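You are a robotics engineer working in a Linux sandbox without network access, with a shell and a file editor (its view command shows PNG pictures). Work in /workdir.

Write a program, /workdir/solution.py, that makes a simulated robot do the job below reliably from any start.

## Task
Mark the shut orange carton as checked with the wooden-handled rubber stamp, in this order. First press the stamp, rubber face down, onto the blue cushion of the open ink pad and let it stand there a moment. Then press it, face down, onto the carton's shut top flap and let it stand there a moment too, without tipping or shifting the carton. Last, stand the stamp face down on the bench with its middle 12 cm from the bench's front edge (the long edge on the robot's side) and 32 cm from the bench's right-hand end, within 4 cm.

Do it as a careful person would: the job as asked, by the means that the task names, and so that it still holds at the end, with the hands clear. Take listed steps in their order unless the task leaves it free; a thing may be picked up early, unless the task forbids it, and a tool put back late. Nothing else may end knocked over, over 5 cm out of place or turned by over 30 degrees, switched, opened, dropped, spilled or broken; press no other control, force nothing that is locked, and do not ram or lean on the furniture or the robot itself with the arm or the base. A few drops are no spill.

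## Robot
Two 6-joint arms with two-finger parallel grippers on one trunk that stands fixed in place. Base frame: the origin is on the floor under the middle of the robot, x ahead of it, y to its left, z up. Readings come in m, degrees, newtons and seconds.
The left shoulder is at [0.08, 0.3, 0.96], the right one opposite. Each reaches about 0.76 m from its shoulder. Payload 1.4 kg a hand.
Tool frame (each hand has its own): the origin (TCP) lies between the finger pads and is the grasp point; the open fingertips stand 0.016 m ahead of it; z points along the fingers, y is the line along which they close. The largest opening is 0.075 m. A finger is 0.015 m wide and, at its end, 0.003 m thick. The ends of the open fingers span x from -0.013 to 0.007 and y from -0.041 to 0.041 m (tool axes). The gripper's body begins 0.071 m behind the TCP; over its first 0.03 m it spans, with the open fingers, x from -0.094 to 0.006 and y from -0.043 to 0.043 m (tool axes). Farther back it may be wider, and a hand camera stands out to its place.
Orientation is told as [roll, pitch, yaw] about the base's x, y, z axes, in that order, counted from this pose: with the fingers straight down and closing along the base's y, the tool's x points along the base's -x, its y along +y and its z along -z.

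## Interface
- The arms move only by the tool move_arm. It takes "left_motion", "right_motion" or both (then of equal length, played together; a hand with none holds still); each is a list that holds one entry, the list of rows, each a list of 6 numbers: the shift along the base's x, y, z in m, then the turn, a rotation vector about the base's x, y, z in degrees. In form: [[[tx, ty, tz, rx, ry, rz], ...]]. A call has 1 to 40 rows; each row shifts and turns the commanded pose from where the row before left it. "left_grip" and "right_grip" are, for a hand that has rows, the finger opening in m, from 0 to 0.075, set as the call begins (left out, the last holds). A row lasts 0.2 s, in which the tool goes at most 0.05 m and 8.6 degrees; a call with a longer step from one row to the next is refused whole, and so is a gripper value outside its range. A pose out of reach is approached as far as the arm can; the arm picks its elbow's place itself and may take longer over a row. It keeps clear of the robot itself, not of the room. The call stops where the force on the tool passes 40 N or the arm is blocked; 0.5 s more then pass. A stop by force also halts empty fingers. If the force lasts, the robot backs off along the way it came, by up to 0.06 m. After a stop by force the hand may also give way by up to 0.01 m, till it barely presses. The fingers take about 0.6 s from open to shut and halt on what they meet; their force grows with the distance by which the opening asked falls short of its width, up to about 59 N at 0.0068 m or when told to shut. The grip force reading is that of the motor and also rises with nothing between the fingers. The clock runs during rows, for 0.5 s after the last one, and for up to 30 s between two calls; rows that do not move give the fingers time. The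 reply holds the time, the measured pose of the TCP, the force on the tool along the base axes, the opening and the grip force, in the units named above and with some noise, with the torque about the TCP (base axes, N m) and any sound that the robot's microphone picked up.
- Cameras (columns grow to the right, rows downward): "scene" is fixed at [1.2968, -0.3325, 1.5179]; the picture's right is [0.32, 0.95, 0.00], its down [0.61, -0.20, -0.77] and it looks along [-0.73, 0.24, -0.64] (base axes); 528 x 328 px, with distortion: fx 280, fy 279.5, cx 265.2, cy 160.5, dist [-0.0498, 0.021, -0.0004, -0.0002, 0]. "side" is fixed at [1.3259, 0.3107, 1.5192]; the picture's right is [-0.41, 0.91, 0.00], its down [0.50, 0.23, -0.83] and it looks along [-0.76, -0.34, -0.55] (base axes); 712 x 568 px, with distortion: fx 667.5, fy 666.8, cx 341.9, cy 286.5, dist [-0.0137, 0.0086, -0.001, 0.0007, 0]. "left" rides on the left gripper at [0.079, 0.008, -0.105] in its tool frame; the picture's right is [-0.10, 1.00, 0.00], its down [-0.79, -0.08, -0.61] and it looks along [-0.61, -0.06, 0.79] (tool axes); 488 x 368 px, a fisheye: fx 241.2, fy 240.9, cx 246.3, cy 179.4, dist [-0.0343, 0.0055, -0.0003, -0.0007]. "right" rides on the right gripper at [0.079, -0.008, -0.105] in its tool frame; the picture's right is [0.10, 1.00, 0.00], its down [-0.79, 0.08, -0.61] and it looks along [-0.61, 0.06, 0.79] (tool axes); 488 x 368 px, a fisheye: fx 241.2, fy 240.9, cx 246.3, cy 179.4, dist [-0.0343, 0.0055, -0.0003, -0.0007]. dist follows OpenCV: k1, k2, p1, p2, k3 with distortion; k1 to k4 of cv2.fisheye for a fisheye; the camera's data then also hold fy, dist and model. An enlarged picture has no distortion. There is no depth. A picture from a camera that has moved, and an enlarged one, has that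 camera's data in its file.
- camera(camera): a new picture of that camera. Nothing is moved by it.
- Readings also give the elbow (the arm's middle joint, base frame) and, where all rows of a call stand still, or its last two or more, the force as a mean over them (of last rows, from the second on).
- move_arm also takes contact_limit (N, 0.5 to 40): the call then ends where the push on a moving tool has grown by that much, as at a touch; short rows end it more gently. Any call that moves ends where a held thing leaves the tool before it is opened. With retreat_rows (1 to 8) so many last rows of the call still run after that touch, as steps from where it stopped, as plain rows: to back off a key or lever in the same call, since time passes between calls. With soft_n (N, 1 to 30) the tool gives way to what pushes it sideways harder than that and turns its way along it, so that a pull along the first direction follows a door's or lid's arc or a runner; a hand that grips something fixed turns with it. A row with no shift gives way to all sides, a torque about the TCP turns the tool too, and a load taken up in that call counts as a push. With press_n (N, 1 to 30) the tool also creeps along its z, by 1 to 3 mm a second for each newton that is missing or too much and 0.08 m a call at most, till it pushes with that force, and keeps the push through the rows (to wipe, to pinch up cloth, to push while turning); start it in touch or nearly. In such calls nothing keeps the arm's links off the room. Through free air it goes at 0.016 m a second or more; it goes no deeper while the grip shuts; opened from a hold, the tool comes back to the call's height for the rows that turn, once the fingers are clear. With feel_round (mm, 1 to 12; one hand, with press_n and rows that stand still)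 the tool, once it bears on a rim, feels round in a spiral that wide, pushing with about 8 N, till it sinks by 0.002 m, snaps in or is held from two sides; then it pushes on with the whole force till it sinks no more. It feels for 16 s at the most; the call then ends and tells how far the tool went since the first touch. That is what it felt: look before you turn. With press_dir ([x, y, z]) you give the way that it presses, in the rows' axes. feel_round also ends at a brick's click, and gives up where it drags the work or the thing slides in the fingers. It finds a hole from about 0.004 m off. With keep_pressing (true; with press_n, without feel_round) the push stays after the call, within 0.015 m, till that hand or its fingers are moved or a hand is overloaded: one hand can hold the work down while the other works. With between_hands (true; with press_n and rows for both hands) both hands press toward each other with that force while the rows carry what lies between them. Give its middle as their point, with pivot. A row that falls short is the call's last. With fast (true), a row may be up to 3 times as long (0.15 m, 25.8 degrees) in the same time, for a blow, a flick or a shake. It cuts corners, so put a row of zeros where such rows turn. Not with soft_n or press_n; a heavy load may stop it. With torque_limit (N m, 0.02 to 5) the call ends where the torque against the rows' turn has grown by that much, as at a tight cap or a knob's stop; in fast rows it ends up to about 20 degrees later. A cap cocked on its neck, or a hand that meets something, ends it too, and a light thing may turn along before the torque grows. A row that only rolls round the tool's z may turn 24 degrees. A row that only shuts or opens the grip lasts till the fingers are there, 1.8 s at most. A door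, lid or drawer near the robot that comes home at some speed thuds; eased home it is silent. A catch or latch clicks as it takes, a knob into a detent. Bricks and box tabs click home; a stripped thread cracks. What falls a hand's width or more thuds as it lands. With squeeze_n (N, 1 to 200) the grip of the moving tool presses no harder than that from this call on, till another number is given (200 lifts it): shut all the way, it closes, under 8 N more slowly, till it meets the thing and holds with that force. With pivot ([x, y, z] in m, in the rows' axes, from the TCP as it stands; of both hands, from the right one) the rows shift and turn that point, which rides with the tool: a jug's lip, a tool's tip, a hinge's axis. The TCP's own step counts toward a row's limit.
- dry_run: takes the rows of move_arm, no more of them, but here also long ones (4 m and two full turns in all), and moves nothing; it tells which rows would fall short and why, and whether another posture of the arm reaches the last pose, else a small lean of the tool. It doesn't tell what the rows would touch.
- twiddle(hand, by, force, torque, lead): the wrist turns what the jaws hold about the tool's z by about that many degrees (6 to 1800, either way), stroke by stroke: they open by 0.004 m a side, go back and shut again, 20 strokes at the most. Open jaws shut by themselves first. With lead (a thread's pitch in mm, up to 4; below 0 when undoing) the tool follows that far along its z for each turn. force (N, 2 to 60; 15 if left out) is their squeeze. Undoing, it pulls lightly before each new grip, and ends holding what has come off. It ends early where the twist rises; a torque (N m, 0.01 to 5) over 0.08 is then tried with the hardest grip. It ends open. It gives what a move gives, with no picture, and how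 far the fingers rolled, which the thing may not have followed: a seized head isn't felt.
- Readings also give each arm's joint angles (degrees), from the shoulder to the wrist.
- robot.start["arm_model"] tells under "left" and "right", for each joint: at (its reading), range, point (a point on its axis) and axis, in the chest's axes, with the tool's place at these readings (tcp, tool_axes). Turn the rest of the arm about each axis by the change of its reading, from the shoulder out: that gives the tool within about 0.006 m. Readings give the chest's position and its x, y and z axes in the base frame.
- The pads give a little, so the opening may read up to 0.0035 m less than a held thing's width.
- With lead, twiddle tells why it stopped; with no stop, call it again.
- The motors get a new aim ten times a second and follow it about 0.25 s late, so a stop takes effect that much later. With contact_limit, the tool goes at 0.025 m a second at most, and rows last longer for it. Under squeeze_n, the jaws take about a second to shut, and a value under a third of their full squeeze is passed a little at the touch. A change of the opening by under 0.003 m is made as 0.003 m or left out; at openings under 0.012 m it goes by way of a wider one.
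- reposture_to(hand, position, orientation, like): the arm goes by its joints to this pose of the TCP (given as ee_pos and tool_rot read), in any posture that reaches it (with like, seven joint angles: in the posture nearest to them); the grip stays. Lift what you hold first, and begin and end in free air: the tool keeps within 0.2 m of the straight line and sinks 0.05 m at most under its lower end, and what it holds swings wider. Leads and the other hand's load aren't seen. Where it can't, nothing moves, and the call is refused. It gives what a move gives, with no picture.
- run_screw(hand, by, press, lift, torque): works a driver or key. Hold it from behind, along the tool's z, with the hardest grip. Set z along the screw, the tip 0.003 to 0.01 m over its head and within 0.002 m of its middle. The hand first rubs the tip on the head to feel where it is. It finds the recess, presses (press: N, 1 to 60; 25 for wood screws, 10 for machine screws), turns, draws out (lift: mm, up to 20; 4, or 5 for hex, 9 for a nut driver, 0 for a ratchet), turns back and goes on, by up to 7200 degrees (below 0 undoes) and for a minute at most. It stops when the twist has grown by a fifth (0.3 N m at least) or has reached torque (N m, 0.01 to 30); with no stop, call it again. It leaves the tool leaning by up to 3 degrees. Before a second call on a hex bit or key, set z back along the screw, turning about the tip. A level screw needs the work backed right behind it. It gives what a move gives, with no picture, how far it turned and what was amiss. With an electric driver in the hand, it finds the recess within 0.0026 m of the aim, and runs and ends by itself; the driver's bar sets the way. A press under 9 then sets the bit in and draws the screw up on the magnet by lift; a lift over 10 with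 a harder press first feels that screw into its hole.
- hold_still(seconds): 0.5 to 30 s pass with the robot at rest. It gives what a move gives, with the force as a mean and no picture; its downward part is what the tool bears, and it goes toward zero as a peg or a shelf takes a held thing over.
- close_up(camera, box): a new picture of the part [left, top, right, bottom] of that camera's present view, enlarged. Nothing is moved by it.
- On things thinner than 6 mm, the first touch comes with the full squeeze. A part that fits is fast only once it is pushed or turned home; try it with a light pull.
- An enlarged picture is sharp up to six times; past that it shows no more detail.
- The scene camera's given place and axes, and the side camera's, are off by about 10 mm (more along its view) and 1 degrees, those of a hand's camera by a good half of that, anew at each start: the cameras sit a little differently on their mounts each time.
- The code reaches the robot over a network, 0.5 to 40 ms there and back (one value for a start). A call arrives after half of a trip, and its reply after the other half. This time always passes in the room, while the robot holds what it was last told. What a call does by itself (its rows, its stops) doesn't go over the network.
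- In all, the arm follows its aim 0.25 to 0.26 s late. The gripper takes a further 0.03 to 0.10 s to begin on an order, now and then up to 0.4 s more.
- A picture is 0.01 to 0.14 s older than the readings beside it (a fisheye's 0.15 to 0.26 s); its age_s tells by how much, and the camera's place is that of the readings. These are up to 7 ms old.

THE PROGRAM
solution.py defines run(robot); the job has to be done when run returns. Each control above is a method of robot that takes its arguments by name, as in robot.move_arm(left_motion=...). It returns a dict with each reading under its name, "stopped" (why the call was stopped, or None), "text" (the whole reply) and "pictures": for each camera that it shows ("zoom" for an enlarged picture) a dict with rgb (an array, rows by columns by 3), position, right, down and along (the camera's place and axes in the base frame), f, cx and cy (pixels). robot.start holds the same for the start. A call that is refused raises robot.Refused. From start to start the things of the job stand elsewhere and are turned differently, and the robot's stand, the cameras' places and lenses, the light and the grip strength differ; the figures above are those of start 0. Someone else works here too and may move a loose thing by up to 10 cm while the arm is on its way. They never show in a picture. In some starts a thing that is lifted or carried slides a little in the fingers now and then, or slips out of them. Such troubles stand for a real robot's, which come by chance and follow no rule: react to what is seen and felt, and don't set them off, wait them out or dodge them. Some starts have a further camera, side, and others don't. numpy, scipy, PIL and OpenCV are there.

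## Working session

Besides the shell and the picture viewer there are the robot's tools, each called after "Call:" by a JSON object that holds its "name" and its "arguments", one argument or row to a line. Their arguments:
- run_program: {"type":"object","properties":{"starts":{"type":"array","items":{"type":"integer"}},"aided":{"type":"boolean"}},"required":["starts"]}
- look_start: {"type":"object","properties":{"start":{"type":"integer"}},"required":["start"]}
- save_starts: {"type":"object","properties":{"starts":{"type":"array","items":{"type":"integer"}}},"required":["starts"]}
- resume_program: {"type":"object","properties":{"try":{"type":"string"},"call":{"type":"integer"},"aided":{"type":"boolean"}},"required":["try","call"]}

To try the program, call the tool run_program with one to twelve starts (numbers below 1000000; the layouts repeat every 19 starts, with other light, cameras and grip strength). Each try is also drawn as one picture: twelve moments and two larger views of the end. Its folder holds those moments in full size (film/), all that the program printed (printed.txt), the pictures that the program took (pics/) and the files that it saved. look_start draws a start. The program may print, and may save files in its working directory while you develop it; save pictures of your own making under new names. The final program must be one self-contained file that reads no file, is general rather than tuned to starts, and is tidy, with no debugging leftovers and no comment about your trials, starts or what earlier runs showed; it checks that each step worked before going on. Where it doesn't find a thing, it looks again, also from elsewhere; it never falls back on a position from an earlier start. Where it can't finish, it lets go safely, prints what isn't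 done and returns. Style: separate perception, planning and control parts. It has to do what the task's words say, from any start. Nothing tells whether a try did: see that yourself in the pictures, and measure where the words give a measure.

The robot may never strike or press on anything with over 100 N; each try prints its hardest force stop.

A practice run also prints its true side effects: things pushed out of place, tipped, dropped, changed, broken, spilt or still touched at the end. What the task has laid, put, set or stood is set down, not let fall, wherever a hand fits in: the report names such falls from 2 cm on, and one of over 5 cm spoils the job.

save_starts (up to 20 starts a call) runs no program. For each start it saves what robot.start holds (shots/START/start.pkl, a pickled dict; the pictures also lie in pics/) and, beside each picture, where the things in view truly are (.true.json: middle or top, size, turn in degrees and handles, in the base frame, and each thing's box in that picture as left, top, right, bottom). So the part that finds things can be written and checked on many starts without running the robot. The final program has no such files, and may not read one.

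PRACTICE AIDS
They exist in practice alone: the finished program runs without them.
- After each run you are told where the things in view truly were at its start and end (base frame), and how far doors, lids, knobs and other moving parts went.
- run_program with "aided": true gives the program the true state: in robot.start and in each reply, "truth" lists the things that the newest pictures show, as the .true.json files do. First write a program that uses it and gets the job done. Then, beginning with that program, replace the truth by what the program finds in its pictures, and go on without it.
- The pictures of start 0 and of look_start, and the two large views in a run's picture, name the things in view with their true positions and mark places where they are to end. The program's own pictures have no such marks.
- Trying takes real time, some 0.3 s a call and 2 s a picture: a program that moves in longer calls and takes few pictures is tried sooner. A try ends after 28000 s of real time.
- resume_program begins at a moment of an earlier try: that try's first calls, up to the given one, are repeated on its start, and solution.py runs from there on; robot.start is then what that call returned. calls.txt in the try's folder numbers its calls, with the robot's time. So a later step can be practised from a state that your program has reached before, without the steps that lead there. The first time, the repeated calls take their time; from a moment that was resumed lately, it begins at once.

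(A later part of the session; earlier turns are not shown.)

View /workdir/runs/014_start45/film.png

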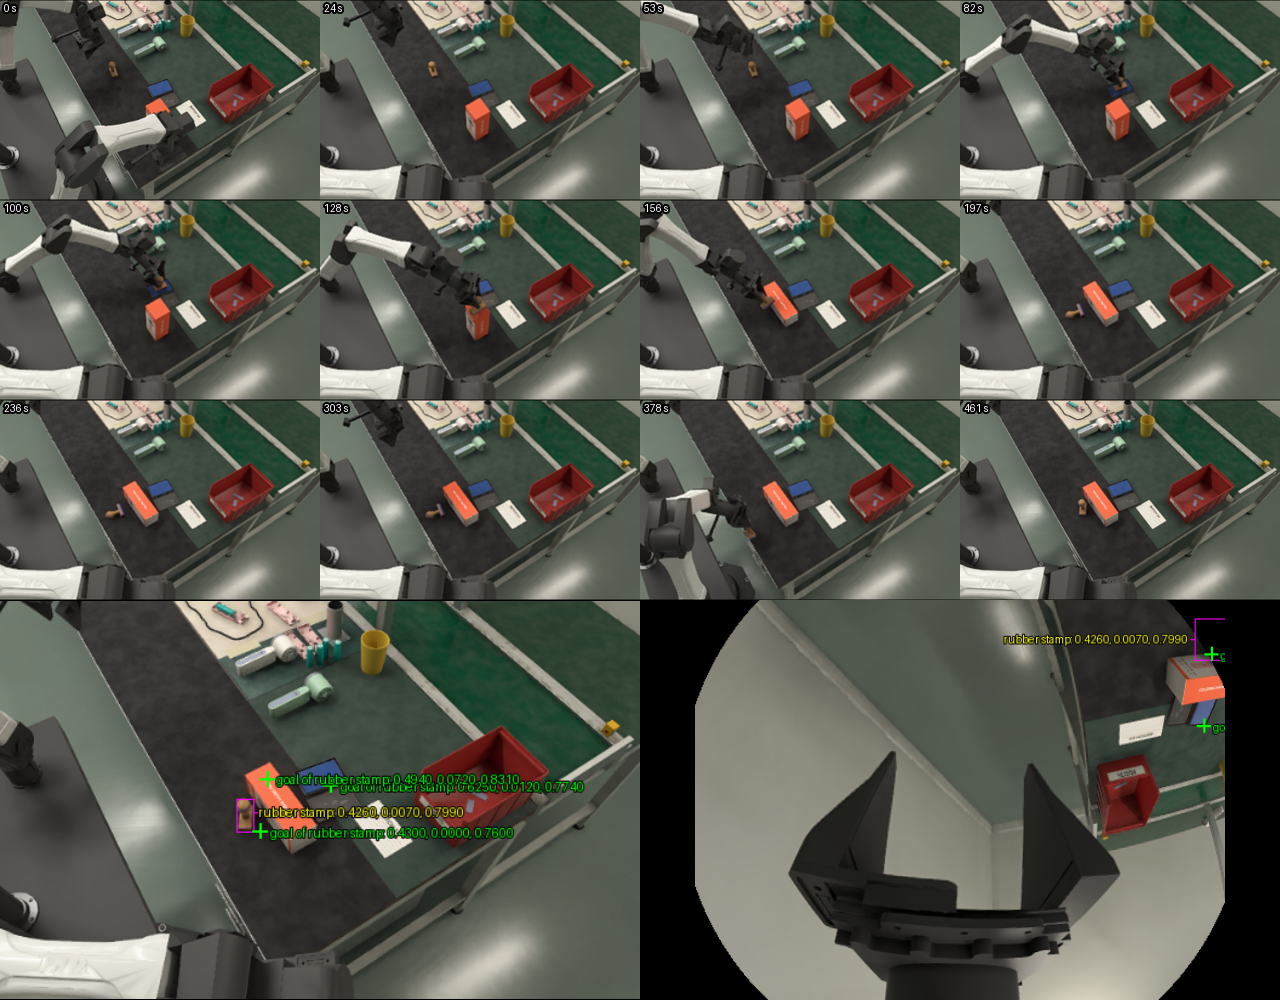

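```bash
cd /workdir && ls && wc -l src/*.py && cat src/a_geometry.py && cat src/c_planning.py
```

```text
__pycache__
build.sh
calls.py
dev.py
devrun.py
err.py
fing.py
fitshape.py
grid.py
idk.py
lag.py
lib0.py
main.py
mont.py
ov.py
p0.py
pics
prof.py
reach.py
runs
shots
showlog.py
solution.py
src
start0
stats.py
summ.py
tab.py
tcush.py
toff.py
tplan.py
tre.py
tsnap.py
tsurvey.py
ttrack.py
v
  150 src/a_geometry.py
  503 src/b_perception.py
  335 src/c_planning.py
  487 src/d_control.py
 1475 total
"""Ink a rubber stamp, stamp the carton's top flap, and stand the stamp at its place on the bench.

Perception  finds the things by colour and fits their shapes to the outlines in the pictures.
Planning    picks hand, grasp and way from the arms' reach and the room that is free.
Control     moves the soft arms, feels for touch, presses, and runs the job step by step.

Lengths are in metres, angles in radians unless a name or a remark says otherwise.
"""
import contextlib
import itertools
from dataclasses import dataclass

import cv2
import numpy as np
from scipy import ndimage
from scipy.spatial.transform import Rotation

# ======================================================================================
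# Geometry, and the shapes of the things
# ======================================================================================

DEG = np.pi / 180
UP = np.array([0.0, 0.0, 1.0])
FINGERS_DOWN = np.diag([-1.0, 1.0, -1.0])
HANDS = ("left", "right")


def unit(v):
    return v / np.linalg.norm(v, axis=-1, keepdims=True)


def turn(vector):
    """Rotation matrix of a rotation vector."""
    return cv2.Rodrigues(np.asarray(vector, float))[0]


def turn_vector(matrix):
    return Rotation.from_matrix(matrix).as_rotvec()


def spin(axis, angles):
    """Rotation matrices about the axis 'x', 'y' or 'z'."""
    angles = np.asarray(angles, float)
    i, j = {"x": (1, 2), "y": (2, 0), "z": (0, 1)}[axis]
    rot = np.tile(np.eye(3), angles.shape + (1, 1))
    rot[..., i, i] = rot[..., j, j] = np.cos(angles)
    rot[..., j, i] = np.sin(angles)
    rot[..., i, j] = -np.sin(angles)
    return rot


def hand_axes(heading, tilt, roll=0.0):
    """Tool axes for fingers that lean from straight down towards a heading."""
    return spin("z", heading) @ spin("y", -tilt) @ FINGERS_DOWN @ spin("z", roll)


@dataclass
class Pose:
    """A place and its axes (the columns of rot); both may hold stacks of them."""
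    pos: np.ndarray
    rot: np.ndarray

    def __matmul__(self, other):
        return Pose(self.pos + (self.rot @ other.pos[..., None])[..., 0], self.rot @ other.rot)

    def __getitem__(self, index):
        return Pose(self.pos[index], self.rot[index])

    def inverse(self):
        return Pose(-self.rot.T @ self.pos, self.rot.T)

    def place(self, points):
        points = np.asarray(points, float)
        if points.ndim == 1:
            return self.pos + self.rot @ points
        return self.pos[..., None, :] + points @ np.swapaxes(self.rot, -1, -2)

    def local(self, points):
        return (points - self.pos) @ self.rot

    def shifted(self, shift):
        pos = self.pos + shift
        return Pose(pos, np.broadcast_to(self.rot, pos.shape + (3,)))

    def turned(self, vector, pivot):
        rot = turn(vector)
        return Pose(pivot + rot @ (self.pos - pivot), rot @ self.rot)

    @property
    def yaw(self):
        return np.arctan2(self.rot[1, 0], self.rot[0, 0])

    @property
    def lean(self):
        return np.arccos(min(1.0, self.rot[2, 2]))


def level_pose(pos, yaw=0.0):
    return Pose(np.asarray(pos, float), spin("z", yaw))


def box(half_x, half_y, low, high):
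    return np.array(list(itertools.product((-half_x, half_x), (-half_y, half_y), (low, high))))


def rounded_box(half_x, half_y, low, high, radius):
    normals = unit(np.array([[1, 0, 0], [0, 1, 0], [0, 0, 1], [1, 1, 0], [1, 0, 1], [0, 1, 1]], float))
    return np.vstack([box(half_x - x, half_y - y, low + z, high - z) for x, y, z in radius * (1 - normals)])


def lathe(profile):
    angles = np.linspace(0, 2 * np.pi, 24, endpoint=False)
    return np.vstack([np.c_[r * np.cos(angles), r * np.sin(angles), np.full(24, z)] for z, r in profile])


@dataclass(eq=False)
class Shape:
    """How a thing looks. Its origin is the middle of the face that stamps or is stamped."""
    name: str
    parts: list          # corner points of its convex parts
    middle: np.ndarray   # of what shows in its colour
    hues: tuple          # degrees
    saturation: float    # the least
    fill: float          # the least share of its outline that shows in its colour
    rests: list          # its poses at rest, over a point of the bench


KNOB = np.array([0.0, 0.0, 0.0625])
STAMP = Shape(
    "stamp",
    [rounded_box(0.031, 0.016, 0.004, 0.018, 0.003),
     lathe([(0.017, 0.0088), (0.037, 0.0072)]),
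     lathe([(0.037, 0.0072), (0.044, 0.0093), (0.049, 0.012), (0.056, 0.0147), (0.059, 0.0156), (0.062, 0.0159),
            (0.068, 0.0152), (0.071, 0.0139), (0.0735, 0.0115), (0.076, 0.0072), (0.0785, 0.0005)])],
    np.array([0, 0, 0.033]), (20, 40), 0.28, 0.5,
    [level_pose(0 * UP), level_pose(0.19 * UP), Pose(0.016 * UP, spin("x", 90 * DEG)),
     Pose(0.035 * UP, spin("y", 108 * DEG))])
CUSHION = Shape("ink pad", [box(0.0507, 0.0317, -0.0005, 0.0)], np.zeros(3), (208, 238), 0.17, 0.55,
                [level_pose(0.014 * UP)])
CARTON = Shape("carton", [box(0.0335, 0.0335, -0.19, 0.0)], np.array([0, 0, -0.05]), (5.5, 18), 0.4, 0.2,
               [level_pose(0.19 * UP)])
SHAPES = (STAMP, CUSHION, CARTON)
STAMP_SOLID = STAMP.parts + [box(0.0285, 0.0135, 0.0, 0.004)]      # with its rubber
PAD_CASE = box(0.056, 0.109, -0.014, 0.003)          # with its open lid on either side

FROM_FRONT, FROM_END = 0.12, 0.32                    # where the stamp is to stand at the end
USUAL_BENCH_HEIGHT = 0.76                            # where the search for the bench's top begins
WORK_AREA = np.array([[0.1, -0.6], [1.0, 0.6]])      # x, y: all that the arms might reach


# ======================================================================================
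# Planning
# ======================================================================================

JOINTS = [0, 1, 3, 4, 5, 6]                          # of the seven readings; the third never moves
GRIP_POINT = np.array([-0.0065, 0.0, 0.001])         # where the knob's middle is held, in tool axes
WIDE_OPEN, KNOB_WIDTH = 0.075, 0.031
TRUNK = box(0.14, 0.42, 0.0, 0.92)
YAWS = np.arange(0, 360, 5) * DEG
HALF = len(YAWS) // 2                                # the stamp is the same after half a turn
RELAY_COST = 8.0


class Linkage:
    """One arm's kinematics. Its tool poses are the true ones: as read, turned by the hand's skew."""
    WRIST = 0.074
    TCP = np.array([0.044, 0.0, 0.166])              # from the wrist's centre

    def __init__(self, start, hand):
        model = start["arm_model"][hand]
        points = np.array(model["point"])[JOINTS] + start["chest position"]
        upper, fore = np.diff(points[1:4], axis=0)
        self.hand = hand
        self.base = np.r_[points[0, :2], points[1, 2]]
        self.shoulder = np.linalg.norm(points[1] - self.base)
        self.upper, self.fore = np.linalg.norm(upper), np.linalg.norm(fore)
        self.straight = model["at"][JOINTS[2]] * DEG - np.arccos(unit(upper) @ unit(fore))
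        self.low, self.high = np.array(model["range"])[JOINTS].T * DEG
        self.low[2] = self.straight + 5 * DEG
        self.skew = np.eye(3)
        self.mount = self.read(start).inverse() @ camera_pose(start["pictures"][hand])

    def read(self, readings):
        rot = Rotation.from_euler("xyz", readings[f"{self.hand}_tool_rot"], degrees=True).as_matrix()
        return Pose(np.array(readings[f"{self.hand}_ee_pos"], float), rot @ FINGERS_DOWN @ self.skew)

    def chain(self, joints):
        """The elbow, the forearm's end, the wrist's centre with its axes, and the tool."""
        q = np.moveaxis(np.asarray(joints), -1, 0)
        swing = spin("z", -q[0])
        upper, fore, wrist = (swing @ spin("y", pitch)
                              for pitch in (q[1], q[1] + q[2] - self.straight, q[1] + q[2] + q[3] - np.pi))
        elbow = self.base + self.shoulder * swing[..., 0] + self.upper * upper[..., 2]
        end = elbow + self.fore * fore[..., 2]
        centre = end - self.WRIST * wrist[..., 2]
        rot = wrist @ spin("x", q[4] - np.pi / 2) @ FINGERS_DOWN @ spin("z", -q[5])
        return elbow, end, Pose(centre, wrist), Pose(centre + rot @ self.TCP, rot @ self.skew)

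    def tool(self, joints):
        return self.chain(joints)[-1]

    def solve(self, tool):
        """The joint angles for tool poses; out of reach, they lie beyond the joints' ranges."""
        rot = tool.rot @ self.skew.T
        centre = tool.pos - rot @ self.TCP - self.base
        swing = np.arctan2(centre[..., 1], centre[..., 0])
        rot = spin("z", -swing) @ rot
        side = np.arcsin(np.clip(rot[..., 1, 2], -1, 1))
        tilt = np.arctan2(rot[..., 0, 2], -rot[..., 2, 2])
        rest = np.swapaxes(spin("y", -tilt) @ spin("x", side) @ FINGERS_DOWN, -1, -2) @ rot
        out = np.hypot(centre[..., 0], centre[..., 1]) - self.shoulder - self.WRIST * np.sin(tilt)
        up = centre[..., 2] + self.WRIST * np.cos(tilt)
        cosine = (out ** 2 + up ** 2 - self.upper ** 2 - self.fore ** 2) / (2 * self.upper * self.fore)
        bend = np.arccos(np.clip(cosine, -1, 1))
        lift = np.arctan2(out, up) - np.arctan2(self.fore * np.sin(bend), self.upper + self.fore * np.cos(bend))
        elbow = bend + self.straight
        return np.stack([-swing, lift, elbow, np.pi - tilt - lift - elbow, side + np.pi / 2,
                         -np.arctan2(rest[..., 1, 0], rest[..., 1, 1])], -1)

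    def nearest(self, tool):
        """Joint angles well within range that come close to the tool poses."""
        return np.clip(self.solve(tool), self.low + 8 * DEG, self.high - 8 * DEG)

    def margins(self, joints):
        """How far each joint is from its limits; for the elbow, each millimetre of reach left counts as 1.3 degrees."""
        margins = np.minimum(joints - self.low, self.high - joints)
        reach_left = (self.upper + self.fore) * (1 - np.cos((joints[..., 2] - self.straight) / 2))
        margins[..., 2] = np.minimum(margins[..., 2], 1300 * DEG * (reach_left - 0.004))
        return margins

    def rise_rates(self, joints, point):
        """How fast a point of the tool rises as each joint turns."""
        return (self.tool(joints + 1e-4 * np.eye(6)).place(point)[:, 2] - self.tool(joints).place(point)[2]) / 1e-4

    def spheres(self, joints, opening, stamp=None):
        """Centres and radii of balls that cover the hand, the forearm and a held stamp (in tool axes)."""
        camera = np.array([0.083, 0.008 if self.hand == "left" else -0.008, -0.111])
        balls = [(*camera, 0.02), (0.03, 0, -0.135, 0.02), (-0.044, 0, -0.125, 0.035)]
        for side in (-1, 1):
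            y = side * opening / 2
            balls += [(-0.003, y + side * 0.002, 0.007, 0.01), (-0.01, y + side * 0.008, -0.02, 0.017),
                      (-0.03, y + side * 0.008, -0.052, 0.033), (-0.044, side * 0.025, -0.085, 0.045)]
        if stamp is not None:
            balls += [(*stamp.place([x, 0, 0.018]), 0.018) for x in (-0.018, 0.018)]
        balls = np.array(balls)
        elbow, end, wrist, tool = self.chain(joints)
        links = np.stack([wrist.pos, wrist.place([0.05, 0, 0]), end, 0.7 * end + 0.3 * elbow,
                          0.4 * end + 0.6 * elbow, elbow], -2)
        return np.concatenate([tool.place(balls[:, :3]), links], -2), np.r_[balls[:, 3], 0.04, 0.04, [0.05] * 4]


def box_distance(corners, pose, points):
    low, high = corners.min(0), corners.max(0)
    beyond = np.abs(pose.local(points) - (low + high) / 2) - (high - low) / 2
    return np.linalg.norm(np.maximum(beyond, 0), axis=-1) + np.minimum(beyond.max(-1), 0)


@dataclass
class Scene:
    """What is known of the bench. A stamp that is in a hand is not among the things."""
    things: dict
    height: float
    corner: Pose = None
    clutter: Clutter = None

    def on_bench(self, from_front, from_end):
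        return np.r_[self.corner.place([from_front, from_end, 0])[:2], self.height]

    def crowding(self, centres, radii, berth, mind_stamp=True):
        """0 where the balls keep a berth all round, 1 for each thing they touch, and more if they cut in."""
        gaps = [(centres[..., 2] - self.height, 1), (box_distance(TRUNK, level_pose(np.zeros(3)), centres), 1)]
        for shape, corners, care in ((CARTON, CARTON.parts[0], 1.5), (CUSHION, PAD_CASE, 0.7),
                                     (STAMP, np.vstack(STAMP.parts), 1)):
            if shape in self.things and (mind_stamp or shape is not STAMP):
                gaps.append((box_distance(corners, self.things[shape], centres), care))
        total = sum(np.maximum(0, 1 - (gap - radii).min(-1) / (care * berth)) ** 2 for gap, care in gaps)
        if self.clutter:
            total = total + 0.3 * np.clip(1 - (self.clutter.distance(centres) - radii).min(-1) / berth, 0, 1.6) ** 2
        return total

    def free_spots(self):
        """Bare places near the robot where the stamp can wait for another grasp."""
        spots = np.array([self.on_bench(x, y) for x in (0.07, 0.14, 0.21) for y in np.arange(0.08, 0.6, 0.08)])
        free = np.linalg.norm(spots - self.on_bench(FROM_FRONT, FROM_END), axis=1) > 0.075
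        free &= self.clutter.distance(spots + 0.01 * UP) > 0.055
        free &= box_distance(PAD_CASE, self.things[CUSHION], spots) > 0.045
        free &= box_distance(CARTON.parts[0], self.things[CARTON], spots) > 0.07
        return [level_pose(spot) for spot in spots[free]]


@dataclass(eq=False)
class Station:
    """Somewhere the stamp is stood: on a thing, or on the bench."""
    task: str
    thing: Shape
    force: float         # newtons with which it is pressed down
    leeway: float        # how far off the middle it may stand
    regrasp_cost: float

    def place(self, scene):
        return scene.things[self.thing] if self.thing else level_pose(scene.on_bench(FROM_FRONT, FROM_END))

    def miss(self, scene, offset=0.0):
        return np.linalg.norm((scene.things[STAMP].pos - offset - self.place(scene).pos)[:2])

    def yaw_costs(self, scene):
        off = np.abs((YAWS[:HALF] - self.place(scene).yaw + np.pi / 2) % np.pi - np.pi / 2)
        if self.thing is CUSHION:
            return np.where(off < 16 * DEG, (off / (10 * DEG)) ** 2, np.inf)
        return 0.3 * np.sin(2 * off) ** 2 * (self.thing is CARTON)


INK = Station("ink the stamp on the pad", CUSHION, 8.0, 0.01, 3.0)
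MARK = Station("stamp the carton", CARTON, 8.0, 0.015, np.inf)
PUT_AWAY = Station("stand the stamp at its place on the bench", None, 0.0, 0.025, 0.0)
RELAY = Station("set the stamp down to take it anew", None, 0.0, 0.03, 0.0)


def stand_off(tool, share=1.0):
    """Where the open hand is clear of the knob, before and after a grasp."""
    return tool.shifted(share * (0.025 * UP - 0.045 * tool.rot[..., 2]))


def strain(scene, linkage, tools, opening, stamp=None, mind_stamp=False):
    """The cost of holding the tool at these poses: infinite out of reach or against something."""
    joints = linkage.solve(tools)
    margins = linkage.margins(joints)
    cost = np.full(joints.shape[:-1], np.inf)
    within = margins.min(-1) > 3 * DEG
    if within.any():
        joints, margins = joints[within], margins[within]
        centres, radii = linkage.spheres(joints, opening, stamp)
        crowding = scene.crowding(centres, radii, 0.025, mind_stamp)
        carton_gap = (box_distance(CARTON.parts[0], scene.things[CARTON], centres) - radii).min(-1)
        wary = 2.5 * np.maximum(0, 1 - carton_gap / 0.15) ** 2
        awkward = 0.25 * ((joints[:, 4] - np.pi / 2) ** 2 + joints[:, 5] ** 2)
        near_limit = 4 * (np.maximum(0, 1 - margins / (25 * DEG)) ** 2).sum(-1)
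        cost[within] = np.where(crowding < 1.5, 8 * crowding + wary + awkward + near_limit, np.inf)
    return cost


def grasp_costs(scene, linkage, tools):
    """The cost of having the knob between the fingers at these poses, with the ways in and out."""
    slant = 0.6 * (1 + tools.rot[..., 2, 2]) + 3 * tools.rot[..., 2, 1] ** 2
    return (slant + 0.6 * strain(scene, linkage, tools, WIDE_OPEN)
            + 0.2 * strain(scene, linkage, tools.shifted(0.025 * UP), KNOB_WIDTH)
            + 0.2 * strain(scene, linkage, stand_off(tools), WIDE_OPEN))


def tools_at(knob, axes):
    return Pose(knob - axes @ GRIP_POINT, axes)


GRASPS = tools_at(KNOB, np.array([hand_axes(0, tilt * DEG, roll * DEG) for tilt in (*range(-60, 50, 10), *range(50, 76, 5))
                                  for roll in ((0, -25, 25) if tilt > 40 else (0,))]))


@dataclass
class Option:
    """One place to stand the stamp next, with its costs."""
    station: Station
    place: Pose
    reach: np.ndarray    # by grasp and hand's heading
    rest: np.ndarray     # of all that follows, by grasp, stamp's turn in the hand, and stamp's yaw


class Itinerary:
    """The cheapest ways through the stations that are left, for each grasp and each turn of the stamp in it.

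    The grasps are those of GRASPS for either hand, and then the special ones: (linkage, tool poses in the
    stamp's axes). A grasp can be changed where the stamp stands on the pad or on a free spot of the bench.
    """

    def __init__(self, scene, stations, linkages, special=()):
        self.scene = scene
        self.groups = [(linkage, GRASPS) for linkage in linkages] + list(special)
        self.grasps = [(linkage, tools[i]) for linkage, tools in self.groups for i in range(len(tools.pos))]
        self.usual = len(linkages) * len(GRASPS.pos)
        spots = [(spot, self.reach(spot)) for spot in scene.free_spots()]
        self.holding = np.zeros((len(self.grasps), HALF))
        for station in reversed(stations):
            reach = self.reach(station.place(scene))
            rest = np.minimum(self.holding[:, :, None], station.regrasp_cost + self.afresh(reach))
            self.options = [Option(station, station.place(scene), reach, rest + station.yaw_costs(scene))]
            self.holding = self.cheapest(self.options)
            self.options += [Option(RELAY, spot, reach, np.broadcast_to(RELAY_COST + self.afresh(reach), rest.shape))
                             for spot, reach in spots]
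            self.holding = self.cheapest(self.options)

    def reach(self, place):
        stamps = level_pose(place.pos, YAWS)
        return np.vstack([grasp_costs(self.scene, linkage, stamps @ tools[:, None]) for linkage, tools in self.groups])

    @staticmethod
    def by_turn_and_yaw(reach):
        folded = np.minimum(reach[:, :HALF], reach[:, HALF:])
        return folded[:, np.add.outer(np.arange(HALF), np.arange(HALF)) % HALF]

    def afresh(self, reach):
        """The cost to finish with a new grasp of the stamp standing there, by its yaw."""
        return (self.by_turn_and_yaw(reach) + self.holding[:, :, None])[:self.usual].min((0, 1))

    def cheapest(self, options):
        return np.min([(self.by_turn_and_yaw(option.reach) + option.rest).min(2) for option in options], 0)


def lying_grasps(scene, linkage, stamp):
    """Tool poses that pinch the knob of a stamp that lies on the bench, across its handle."""
    along = np.arctan2(stamp.rot[1, 2], stamp.rot[0, 2])
    axes = np.array([hand_axes(along + turned * DEG, tilt * DEG)
                     for turned in (-15, 0, 15, 165, 180, 195) for tilt in range(-70, 61, 10)])
    tools = tools_at(stamp.place(KNOB) - 0.004 * axes[..., 2], axes)
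    return tools[np.isfinite(grasp_costs(scene, linkage, tools))]


def choose_grasp(scene, stations, linkages, present=None):
    """The arm and tool pose with which to take the stamp, or None; present is a pair that is already there."""
    stamp = scene.things[STAMP]
    if stamp.lean < 45 * DEG:
        special = [(present[0], present[1][None])] if present else []
    else:
        special = [(linkage, lying_grasps(scene, linkage, stamp)) for linkage in linkages]
    plan = Itinerary(scene, stations, linkages, [(linkage, stamp.inverse() @ tools) for linkage, tools in special])
    choices = [(linkage, tools[i], 0.0 if present else cost) for linkage, tools in special
               for i, cost in enumerate(grasp_costs(scene, linkage, tools))]
    choices = [(linkage, tool, cost + rest) for (linkage, tool, cost), rest in zip(choices, plan.holding[plan.usual:, 0])]
    if stamp.lean < 45 * DEG:
        turns = (np.arange(len(YAWS)) - round(stamp.yaw / YAWS[1])) % HALF
        costs = (plan.reach(stamp) + plan.holding[:, turns])[:plan.usual] + INK.regrasp_cost * bool(present)
        grasp, heading = np.unravel_index(costs.argmin(), costs.shape)
        linkage, tool = plan.grasps[grasp]
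        choices.append((linkage, level_pose(stamp.pos, YAWS[heading]) @ tool, costs.min()))
    return min((choice for choice in choices if np.isfinite(choice[2])), key=lambda choice: choice[2], default=None)


def choose_placing(scene, stations, linkages, holder, in_hand):
    """The station at which to stand the held stamp next and the stamp's pose there, or None."""
    plan = Itinerary(scene, stations, linkages, [(holder, in_hand.inverse()[None])])
    choices = []
    for option in plan.options:
        costs = option.reach[-1] + np.tile(option.rest[-1, 0], 2)
        if np.isfinite(costs.min()):
            choices.append((option.station, level_pose(option.place.pos, YAWS[costs.argmin()]), costs.min()))
    return min(choices, key=lambda choice: choice[2], default=None)


def choose_viewpoint(scene, linkage, near, points, picture, opening, stamp):
    """Joint angles, a little above and behind a tool pose, from which the hand's camera sees the points well.

    The picture, any one of that camera, tells which pixels the hand and its load hide.
    """
    ahead = unit(near.rot @ [-0.61, 0, 0.79] * [1, 1, 0] + 1e-6)
    left = np.cross(UP, ahead)
    poses = [near.turned(dip * DEG * left, near.pos).shifted(up * UP - back * ahead + aside * left)
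             for dip in (-10, 0, 10, 20, 30) for up in (0.05, 0.08, 0.11) for back in (0, 0.04, 0.08, 0.12)
             for aside in (-0.06, -0.03, 0, 0.03, 0.06)]
    tools = Pose(np.array([pose.pos for pose in poses]), np.array([pose.rot for pose in poses]))
    cameras = tools @ linkage.mount
    local = (points - cameras.pos[:, None]) @ cameras.rot
    seen = np.mean([picture.sample(picture.hidden, local + [0, slack, 0])[1].mean(1) for slack in (-0.008, 0.008)], 0)
    steepness = np.minimum(unit(cameras.pos - points.mean(0))[:, 2], 0.6)
    away = np.linalg.norm(tools.pos - near.pos, axis=1) + 0.2 * np.linalg.norm(turn_vector(tools.rot @ near.rot.T), axis=1)
    costs = 0.3 * strain(scene, linkage, tools, opening, stamp, True) - 6 * seen - 3 * steepness + 10 * away
    return linkage.solve(tools[costs.argmin()]) if np.isfinite(costs.min()) else linkage.nearest(stand_off(near))


def choose_route(scene, linkage, start, goal, opening, stamp=None):
    """Joint angles to pass through, raised and drawn back as far as it takes to keep clear of things."""
    def detours(joints):
        tool = linkage.tool(joints)
        inward = unit((linkage.base - tool.pos) * [1, 1, 0])
        shifts = np.array([up * UP + back * inward for up in (0.02, 0.06, 0.12, 0.19, 0.26) for back in (0, 0.07, 0.14)])
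        return np.vstack([joints, linkage.nearest(tool.shifted(shifts))])

    def cost(one, other):
        centres, radii = linkage.spheres(np.linspace(one, other, 16, axis=-2), opening, stamp)
        steps = np.linalg.norm(np.diff(centres, axis=-3), axis=-1).max(-1)
        crowding = scene.crowding(centres, radii, 0.035) ** 2
        return (steps * (1 + 100 * (crowding[..., 1:] + crowding[..., :-1]))).sum(-1)

    first, last = detours(start), detours(goal)
    costs = cost(start, first)[:, None] + cost(*np.broadcast_arrays(first[:, None], last[None])) + cost(last, goal)
    i, j = np.unravel_index(costs.argmin(), costs.shape)
    return [first[i], last[j], goal]
```

```bash
cd /workdir && cat src/d_control.py
```

```text
# ======================================================================================
# Control
# ======================================================================================

STIFFNESS = np.array([80.0, 80.0, 80.0, 10.0, 10.0, 10.0])            # of the joints, N m a radian
FRICTION = np.array([0.15, 0.45, 0.35, 0.35, 0.28, 0.28]) * DEG       # a joint trails its aim by this at least
ROW_SHIFT, ROW_TURN, MOST_ROWS = 0.045, 8 * DEG, 40
SQUEEZE, TOUCH = 40.0, 3.5                           # newtons
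LET_GO = 0.052                                       # the opening that leaves the knob free
DEEPEST_AIM = 0.068                                  # below the tool; much more counts as a blocked arm
MOMENT = 2.0                                         # seconds
MOST_SETBACKS = 10

# Hand poses above all that stands on the bench: position, heading and tilt in degrees.
PARKED = {"left": ((0.27, 0.44, 1.07), 30, 20), "right": ((0.27, -0.44, 1.07), -30, 20)}
FACING_WALL = {"left": [((0.45, 0.18, 1.1), -20, 65), ((0.42, 0.33, 1.14), 5, 80), ((0.4, 0.1, 1.14), -45, 75)],
               "right": [((0.42, -0.33, 1.12), -5, 65), ((0.45, -0.18, 1.14), 20, 80), ((0.38, -0.42, 1.14), -35, 75)]}
LOOKOUTS = {"left": [((0.34, 0.22, 1.07), -20, 14), ((0.4, 0.17, 1.11), -25, 27)],
            "right": [((0.3, -0.3, 1.07), 10, 14), ((0.35, -0.22, 1.11), 30, 25)]}
MORE_LOOKOUTS = {"left": [((0.38, 0.38, 1.1), 10, 22), ((0.46, 0.04, 1.12), -20, 35)],
                 "right": [((0.4, -0.36, 1.1), 15, 22), ((0.33, -0.04, 1.1), 35, 22)]}


class Setback(Exception):
    """A step went otherwise than meant. The job then looks round and goes on from what it finds."""


class Replan(Setback):
    """A step can't go on as planned, but where the things are is still known."""


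class Arm:
    """Moves one arm by its joint angles, and keeps track of what it was last told."""

    def __init__(self, robot, hand):
        self.robot, self.hand = robot, hand
        self.linkage = Linkage(robot.start, hand)
        self.readings = robot.start
        self.aim, self.aim_is_exact = self.joints, False
        self.calibrated = False
        self.offset = np.zeros(3)                    # of its own reckoning, near the stamp's last place
        self.stamp = None                            # a held stamp's pose in tool axes

    @property
    def tool(self):
        return self.linkage.read(self.readings)

    @property
    def joints(self):
        return self.linkage.solve(self.tool)

    @property
    def opening(self):
        return self.readings[f"{self.hand}_gripper_width"]

    @property
    def face_height(self):
        return (self.tool @ self.stamp).pos[2]

    def posed(self, position, heading, tilt):
        return self.linkage.nearest(Pose(np.array(position), hand_axes(heading * DEG, tilt * DEG) @ self.linkage.skew))

    def picture(self, data):
        picture = Picture(data, self.tool @ self.linkage.mount, self.hand, self.tool)
        picture.hide(gripper_parts(self.opening), self.tool)
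        return picture

    def look(self):
        return self.picture(self.robot.camera(camera=self.hand)["pictures"][self.hand])

    def check(self):
        stopped = self.readings["stopped"]
        if stopped:
            self.aim, self.aim_is_exact = self.joints, False
        if self.stamp is not None and self.opening < 0.01:
            self.stamp = None
            raise Setback("the stamp has slipped out of the fingers")
        if stopped:
            raise Setback(f"the {self.hand} arm was stopped: {stopped}")

    def play(self, rows, **options):
        for first in range(0, len(rows), MOST_ROWS):
            self.readings = self.robot.move_arm(
                **{f"{self.hand}_motion": [rows[first:first + MOST_ROWS].tolist()]}, **options)
            self.check()

    def move(self, *waypoints, pace=1.0):
        """Pass through these joint angles, easing in and out."""
        def steps(joints):
            tools = self.linkage.tool(joints)
            return np.diff(tools.pos, axis=0), turn_vector(tools.rot[1:] @ np.swapaxes(tools.rot[:-1], 1, 2))

        corners = np.vstack([self.aim, *waypoints])
        path = np.linspace(corners[:-1], corners[1:], 20, axis=1).reshape(-1, 6)
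        shifts, turns = steps(path)
        effort = np.hypot(np.linalg.norm(shifts, axis=1) / ROW_SHIFT, np.linalg.norm(turns, axis=1) / ROW_TURN)
        effort = np.r_[0, np.cumsum(effort + 1e-9)]
        phase = np.linspace(0, 1, 2 + int(1.5 * effort[-1] / pace))
        eased = effort[-1] * phase ** 2 * (3 - 2 * phase)
        shifts, turns = steps(np.array([np.interp(eased, effort, angles) for angles in path.T]).T)
        self.aim = corners[-1]
        self.play(np.vstack([np.c_[shifts, turns / DEG], np.zeros(6)]))

    def make_aim_exact(self):
        """Rows are steps from the robot's own aim, which only an absolute move makes known. For free air."""
        if not self.aim_is_exact:
            tool = self.linkage.tool(self.aim)
            turned = Rotation.from_matrix(tool.rot @ self.linkage.skew.T @ FINGERS_DOWN).as_euler("xyz", degrees=True)
            self.readings = self.robot.reposture_to(hand=self.hand, position=tool.pos.tolist(), orientation=turned.tolist(),
                                                    like=np.insert(self.aim / DEG, 2, 0).tolist())
            self.aim_is_exact = True
            self.check()

    def lead(self, goal):
        """The aim that brings the joints to these angles against their friction."""
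        way = np.sign(goal - self.joints)
        lag = np.clip(way * (self.aim - self.joints), FRICTION, 4 * FRICTION)
        return np.where(np.abs(goal - self.joints) > 0.07 * DEG, goal + way * lag, self.aim)

    def reach(self, tool, within=0.002, pace=0.3):
        """Bring the tool itself, not just its aim, to a pose close by."""
        goal = self.linkage.solve(tool)
        if (goal < self.linkage.low - 2 * DEG).any() or (goal > self.linkage.high).any():
            raise Replan(f"the {self.hand} arm can't reach far enough")
        for _ in range(3):
            miss = self.tool.inverse() @ tool
            if np.linalg.norm(miss.pos * [0.7, 1, 0.7]) < within and np.linalg.norm(turn_vector(miss.rot)) < DEG:
                break
            self.move(self.lead(goal), pace=pace)

    def rise(self, height, pace=0.4):
        """Go straight up, as far as the arm's reach allows."""
        self.move(*self.linkage.nearest(self.tool.shifted(np.outer([0.3, 1], height * UP))), pace=pace)

    def open(self, opening):
        self.stamp = None
        self.play(np.zeros((3, 6)), **{f"{self.hand}_grip": opening})

    def shut(self):
        """Close the fingers. Their jolt frees the joints, so the aim is first set to where they are."""
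        self.move(self.joints)
        self.play(np.zeros((8, 6)), **{f"{self.hand}_grip": 0.0}, squeeze_n=SQUEEZE)

    def wait(self, seconds):
        self.readings = self.robot.hold_still(seconds=seconds)
        self.check()

    def yielding(self):
        """The change of aim with which the stamp presses one newton harder straight down, and how far
        that would lower it in free air. Merely aiming lower would also shove it sideways."""
        rates = self.linkage.rise_rates(self.joints, self.stamp.pos)
        return -rates / STIFFNESS, (rates ** 2 / STIFFNESS).sum()

    def bears(self):
        """Whether the held stamp stands on something: it takes a light push without sinking."""
        per_newton, give = self.yielding()
        start, force, step = self.face_height, 0.0, 0.004
        primed = self.lead(self.joints + 0.3 * per_newton) - 0.3 * per_newton
        while force < TOUCH:
            force = min(TOUCH, force + step / give)
            self.move(primed + force * per_newton, pace=0.2)
            if start - self.face_height > 0.0055:
                return False
            step *= 1.4
        return True

    def touch_down(self, tool, gap, deepest):
        """Lower the stamp from a gap above where this tool pose would set it, till it bears."""
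        face = (tool @ self.stamp).pos[2]
        while gap > -deepest:
            self.reach(tool.shifted(gap * UP), pace=0.2)
            if self.bears():
                return
            gap = min(self.face_height - face + 0.001, gap - 0.003)
        raise Setback("there is nothing under the stamp")

    def press(self, force):
        """Press the standing stamp down for a moment, then ease off."""
        per_newton, give = self.yielding()
        depth = self.tool.pos[2] - self.linkage.tool(self.aim).pos[2]
        more = min(force - TOUCH, (DEEPEST_AIM - depth) / give)
        if force:
            self.move(self.aim + max(more, 0) * per_newton, pace=0.3)
            self.wait(MOMENT)
        self.move(self.joints + 0.4 * per_newton, pace=0.4)


class Job:
    def __init__(self, robot):
        self.robot = robot
        self.arms = {hand: Arm(robot, hand) for hand in HANDS}
        self.linkages = [arm.linkage for arm in self.arms.values()]
        self.scene = Scene({}, USUAL_BENCH_HEIGHT)
        self.todo = [INK, MARK, PUT_AWAY]
        self.busy = None                             # the arm that holds the stamp or has its fingers round it

    @property
    def holding(self):
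        return self.busy is not None and self.busy.stamp is not None

    # ---- getting about

    def travel(self, arm, goal):
        route = choose_route(self.scene, arm.linkage, arm.aim, goal, arm.opening, arm.stamp)
        arm.move(*route, pace=1.0 if arm.stamp is None else 0.7)

    def park(self, arm):
        goal = arm.posed(*PARKED[arm.hand])
        if np.abs(goal - arm.aim).max() > DEG:
            self.travel(arm, goal)
        arm.make_aim_exact()

    def withdraw(self):
        """Take the open hand away from the standing stamp."""
        arm, self.busy = self.busy, None
        arm.open(WIDE_OPEN)
        arm.move(*(arm.linkage.nearest(stand_off(arm.tool, share)) for share in (0.3, 0.7, 1.3)), pace=0.4)

    # ---- looking

    def calibrate(self, arm):
        """Find from the fingertips where the hand's camera truly sits."""
        arm.calibrated = True
        for pose in FACING_WALL[arm.hand]:
            self.travel(arm, arm.posed(*pose))
            uv, _ = arm.picture(self.robot.start["pictures"][arm.hand]).project(arm.tool.place(FINGERTIPS))
            data = self.zoom(arm.hand, uv.min(0) - [35, 45], uv.max(0) + [35, 50])
            mount = find_mount(Picture(data), arm.linkage.mount)
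            if mount:
                arm.linkage.mount = mount
                return
        print(f"The {arm.hand} camera's place could not be checked.")

    def zoom(self, camera, top_left, bottom_right):
        box = [int(edge) for edge in (*top_left, *bottom_right)]
        return self.robot.close_up(camera=camera, box=box)["pictures"]["zoom"]

    def look_round(self, thorough):
        """Pictures of the whole bench from both hands and, with the arms parked, from the fixed cameras."""
        pictures = []
        for arm in self.arms.values():
            self.park(arm)
        for hand, arm in self.arms.items():
            for pose in LOOKOUTS[hand] + MORE_LOOKOUTS[hand] * thorough:
                self.travel(arm, arm.posed(*pose))
                pictures.append(arm.look())
                if arm.stamp is not None:
                    pictures[-1].hide(STAMP_SOLID, arm.tool @ arm.stamp)
            self.park(arm)
        for camera in sorted(set(self.robot.start["pictures"]) - set(HANDS)):
            whole = Picture(self.robot.start["pictures"][camera])
            uv = np.clip(whole.project(box(0.34, 0.4, 0.0, 0.2) + [0.54, 0.04, self.scene.height])[0], 0, whole.size - 1)
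            pictures.append(Picture(self.zoom(camera, uv.min(0), uv.max(0))))
            for arm in self.arms.values():
                pictures[-1].hide_spheres(*arm.linkage.spheres(arm.joints, arm.opening, arm.stamp))
        return pictures

    def survey(self):
        """Find the things and the bench's corner anew; if one is missing, look from more places."""
        shapes = [shape for shape in SHAPES if shape is not STAMP or not self.holding]
        for thorough in (False, True):
            pictures = self.look_round(thorough)
            groups = {shape: agreeing([sighting for picture in pictures
                                       for sighting in detect(picture, shape, self.scene.height)]) for shape in shapes}
            missing = [shape.name for shape in shapes if len(groups[shape]) < (1 if thorough else 2)]
            if missing:
                continue
            things, height, skews = adjust(pictures, groups, self.scene.height, (1 if self.scene.corner else 3) * DEG)
            corner = self.scene.corner or find_corner(pictures, height, things[CARTON].pos)
            if corner:
                self.scene = Scene(things, height, corner, Clutter(pictures, height))
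                for linkage in self.linkages:
                    linkage.skew = linkage.skew @ turn(skews[linkage.hand])
                return
            missing = ["bench's corner"]
        raise Setback(f"can't see the {' or the '.join(missing)}")

    def relocate(self, picture, shape, doubt):
        """Put a thing where a close picture shows it, which has to be about where it was."""
        was = self.scene.things[shape]
        if shape is STAMP:
            seen, anchor = find_standing_stamp(picture, was, doubt), KNOB
        else:
            seen, anchor = track(picture, shape, was, doubt, 1.5 * DEG, 6 * DEG), np.zeros(3)
        if seen is None or np.linalg.norm(seen.place(anchor) - was.place(anchor)) > 0.035:
            self.look_nearby(picture, shape)
        tipped = turn_vector(seen.rot @ was.rot.T)
        if np.linalg.norm(tipped[:2]) > 12 * DEG:
            raise Setback(f"the {shape.name} is askew")
        rot = spin("z", tipped[2]) @ was.rot
        self.scene.things[shape] = Pose(seen.place(anchor) - rot @ anchor, rot)

    def look_nearby(self, picture, shape):
        """Search all of a picture for a thing that isn't where it was. The step ends either way."""
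        was = self.scene.things[shape].place(shape.middle)
        found = [sighting for sighting in detect(picture, shape, self.scene.height)
                 if sighting.score > 0.7 and 0.015 < np.linalg.norm(sighting.middle - was) < 0.16]
        if not found:
            raise Setback(f"the {shape.name} isn't where it was")
        self.scene.things[shape] = at_rest([max(found, key=lambda sighting: sighting.score)], self.scene.height)
        raise Replan(f"the {shape.name} has been moved")

    def look_with_stamp(self, arm):
        """A picture with the held stamp masked out, once it has shown how the stamp now sits in the fingers."""
        picture = arm.look()
        seen = find_held_stamp(picture, arm.tool @ arm.stamp)
        if seen is None:
            raise Setback("the stamp can't be made out in the fingers")
        arm.stamp = arm.tool.inverse() @ seen
        picture.hide(STAMP_SOLID, seen)
        return picture

    def go_and_see(self, arm, near, shape):
        """Go near a tool pose to where the hand's camera has a good view of a thing."""
        corners = np.maximum(np.vstack(shape.parts), -0.05)
        points = self.scene.things[shape].place(corners[::1 + len(corners) // 30])
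        picture = arm.picture(self.robot.start["pictures"][arm.hand])
        if arm.stamp is not None:
            picture.hide(STAMP_SOLID, arm.tool @ arm.stamp)
        self.travel(arm, choose_viewpoint(self.scene, arm.linkage, near, points, picture, arm.opening, arm.stamp))
        self.relocate(arm.look() if arm.stamp is None else self.look_with_stamp(arm), shape, 0.012)

    # ---- handling the stamp

    def approach(self, arm, tool):
        """Bring the open fingers round the knob, by sight."""
        from_knob = tool.shifted(-self.scene.things[STAMP].place(KNOB))

        def goal():
            return from_knob.shifted(self.scene.things[STAMP].place(KNOB))

        self.go_and_see(arm, tool, STAMP)
        arm.reach(stand_off(goal()), within=0.006, pace=0.5)
        self.relocate(arm.look(), STAMP, 0.006)
        self.busy = arm
        arm.reach(goal())
        self.relocate(arm.look(), STAMP, 0.004)
        return goal()

    def take(self):
        """Grasp the stamp's knob in the way that suits the stations ahead, and lift it."""
        stamp, arm = self.scene.things[STAMP], self.busy
        present = arm and (arm.linkage, tools_at(stamp.place(KNOB), arm.tool.rot))
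        choice = choose_grasp(self.scene, self.todo, self.linkages, present)
        if choice is None:
            raise Setback("no grasp leads on from where the stamp is")
        linkage, tool, _ = choice
        if not (arm and linkage is arm.linkage and np.allclose(tool.rot, arm.tool.rot)):
            if arm:
                self.withdraw()
            if arm and linkage is not arm.linkage:
                self.park(arm)
            arm = self.arms[linkage.hand]
            close_to_goal = PUT_AWAY.miss(self.scene) < 0.07
            tool = self.approach(arm, tool)
            arm.offset = (self.scene.things[STAMP].pos - stamp.pos) * [1, 1, 0] * close_to_goal
        arm.reach(tool, within=0.0015)
        before = arm.tool.inverse() @ self.scene.things[STAMP]
        arm.shut()
        if abs(arm.opening - KNOB_WIDTH) > 0.007:
            raise Setback("the fingers have missed the knob")
        arm.stamp = before.shifted([0, -before.place(KNOB)[1], 0])
        del self.scene.things[STAMP]
        arm.rise(0.045)
        self.look_with_stamp(arm)

    def line_up(self, arm, station, stamp):
        """Hold the stamp level a little above its place, by sight. Returns the tool pose that would set it down."""
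        planned = station.place(self.scene)

        def goal():
            place = station.place(self.scene)
            turned = place.yaw - planned.yaw if station is INK else 0.0
            return level_pose(stamp.pos + place.pos - planned.pos, stamp.yaw + turned) @ arm.stamp.inverse()

        if station.thing:
            self.go_and_see(arm, goal(), station.thing)
        else:
            self.travel(arm, arm.linkage.nearest(goal().shifted(0.05 * UP)))
        for _ in range(4):
            before = goal()
            arm.reach(before.shifted(0.025 * UP), within=0.004, pace=0.4)
            picture = self.look_with_stamp(arm)
            if station.thing:
                self.relocate(picture, station.thing, 0.005)
            change = before.inverse() @ goal()
            if np.linalg.norm(change.pos) < 0.008 and np.linalg.norm(turn_vector(change.rot)) < 6 * DEG:
                return goal()
        raise Setback("the stamp won't come to rest over its place")

    def put(self):
        """Stand the held stamp at the next station, or on a free spot for another grasp, and let go of it."""
        arm = self.busy
        choice = choose_placing(self.scene, self.todo, self.linkages, arm.linkage, arm.stamp)
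        if choice is None:
            self.lay_down()
            raise Setback("the stamp couldn't be stood anywhere with that grasp")
        station, stamp, _ = choice
        offset = arm.offset * (station is PUT_AWAY)
        tool = self.line_up(arm, station, stamp.shifted(offset))
        arm.touch_down(tool, *((0.004, 0.012) if station.thing else (0.012, 0.03)))
        arm.press(station.force)
        self.scene.things[STAMP] = level_pose((arm.tool @ arm.stamp).pos, (arm.tool @ arm.stamp).yaw)
        arm.open(LET_GO)
        arm.wait(MOMENT)
        self.relocate(arm.look(), STAMP, 0.004)
        if station is not RELAY:
            if station.miss(self.scene, offset) > station.leeway:
                print(f"Once more, as the stamp stands off the middle: {station.task}.")
            else:
                self.todo.remove(station)

    # ---- the whole

    def get_clear(self):
        """Out of whatever a setback has left the hand in."""
        if self.holding:
            self.busy.rise(0.05)
        elif self.busy:
            self.withdraw()

    def check_result(self):
        self.withdraw()
        self.survey()
        if self.scene.things[STAMP].lean > 10 * DEG or PUT_AWAY.miss(self.scene) > PUT_AWAY.leeway:
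            self.todo.append(PUT_AWAY)

    def prepare(self):
        for arm in self.arms.values():
            if not arm.calibrated:
                arm.rise(0.14, pace=0.8)
                self.calibrate(arm)
                self.park(arm)

    def work(self):
        for _ in range(8):
            if not self.holding:
                self.take()
            self.put()
            if not self.todo:
                self.check_result()
            if not self.todo:
                return
        raise Setback("the stamp keeps missing its place")

    def lay_down(self):
        """As a last resort, lower the held stamp onto the bench however it hangs, and let go."""
        arm, place = self.busy, PUT_AWAY.place(self.scene).pos
        towards = place - arm.linkage.base
        tool = tools_at(place + KNOB, hand_axes(np.arctan2(towards[1], towards[0]), 45 * DEG))
        self.travel(arm, arm.linkage.nearest(tool.shifted(0.05 * UP)))
        arm.touch_down(tool, 0.02, 0.05)
        arm.open(LET_GO)

    def give_up(self):
        """Leave the stamp on the bench, standing if that can be done, and take the hands away."""
        not_done, self.todo = self.todo, [PUT_AWAY]
        for step in (self.put, self.lay_down, self.lay_down):
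            with contextlib.suppress(Setback, self.robot.Refused):
                if self.holding:
                    self.get_clear()
                    step()
        for arm in self.arms.values():
            with contextlib.suppress(Setback, self.robot.Refused):
                self.get_clear()
                self.park(arm)
        print("Not done: " + "; ".join(station.task for station in not_done or [PUT_AWAY]) + ".")

    def run(self):
        trouble = None
        for _ in range(MOST_SETBACKS):
            try:
                self.get_clear()
                if not isinstance(trouble, Replan):
                    self.prepare()
                    self.survey()
                self.work()
                print("The carton is stamped, and the stamp stands at its place.")
                return
            except (Setback, self.robot.Refused) as setback:
                trouble = setback
                print(f"Setback: {setback}.")
        self.give_up()


def run(robot):
    Job(robot).run()
```

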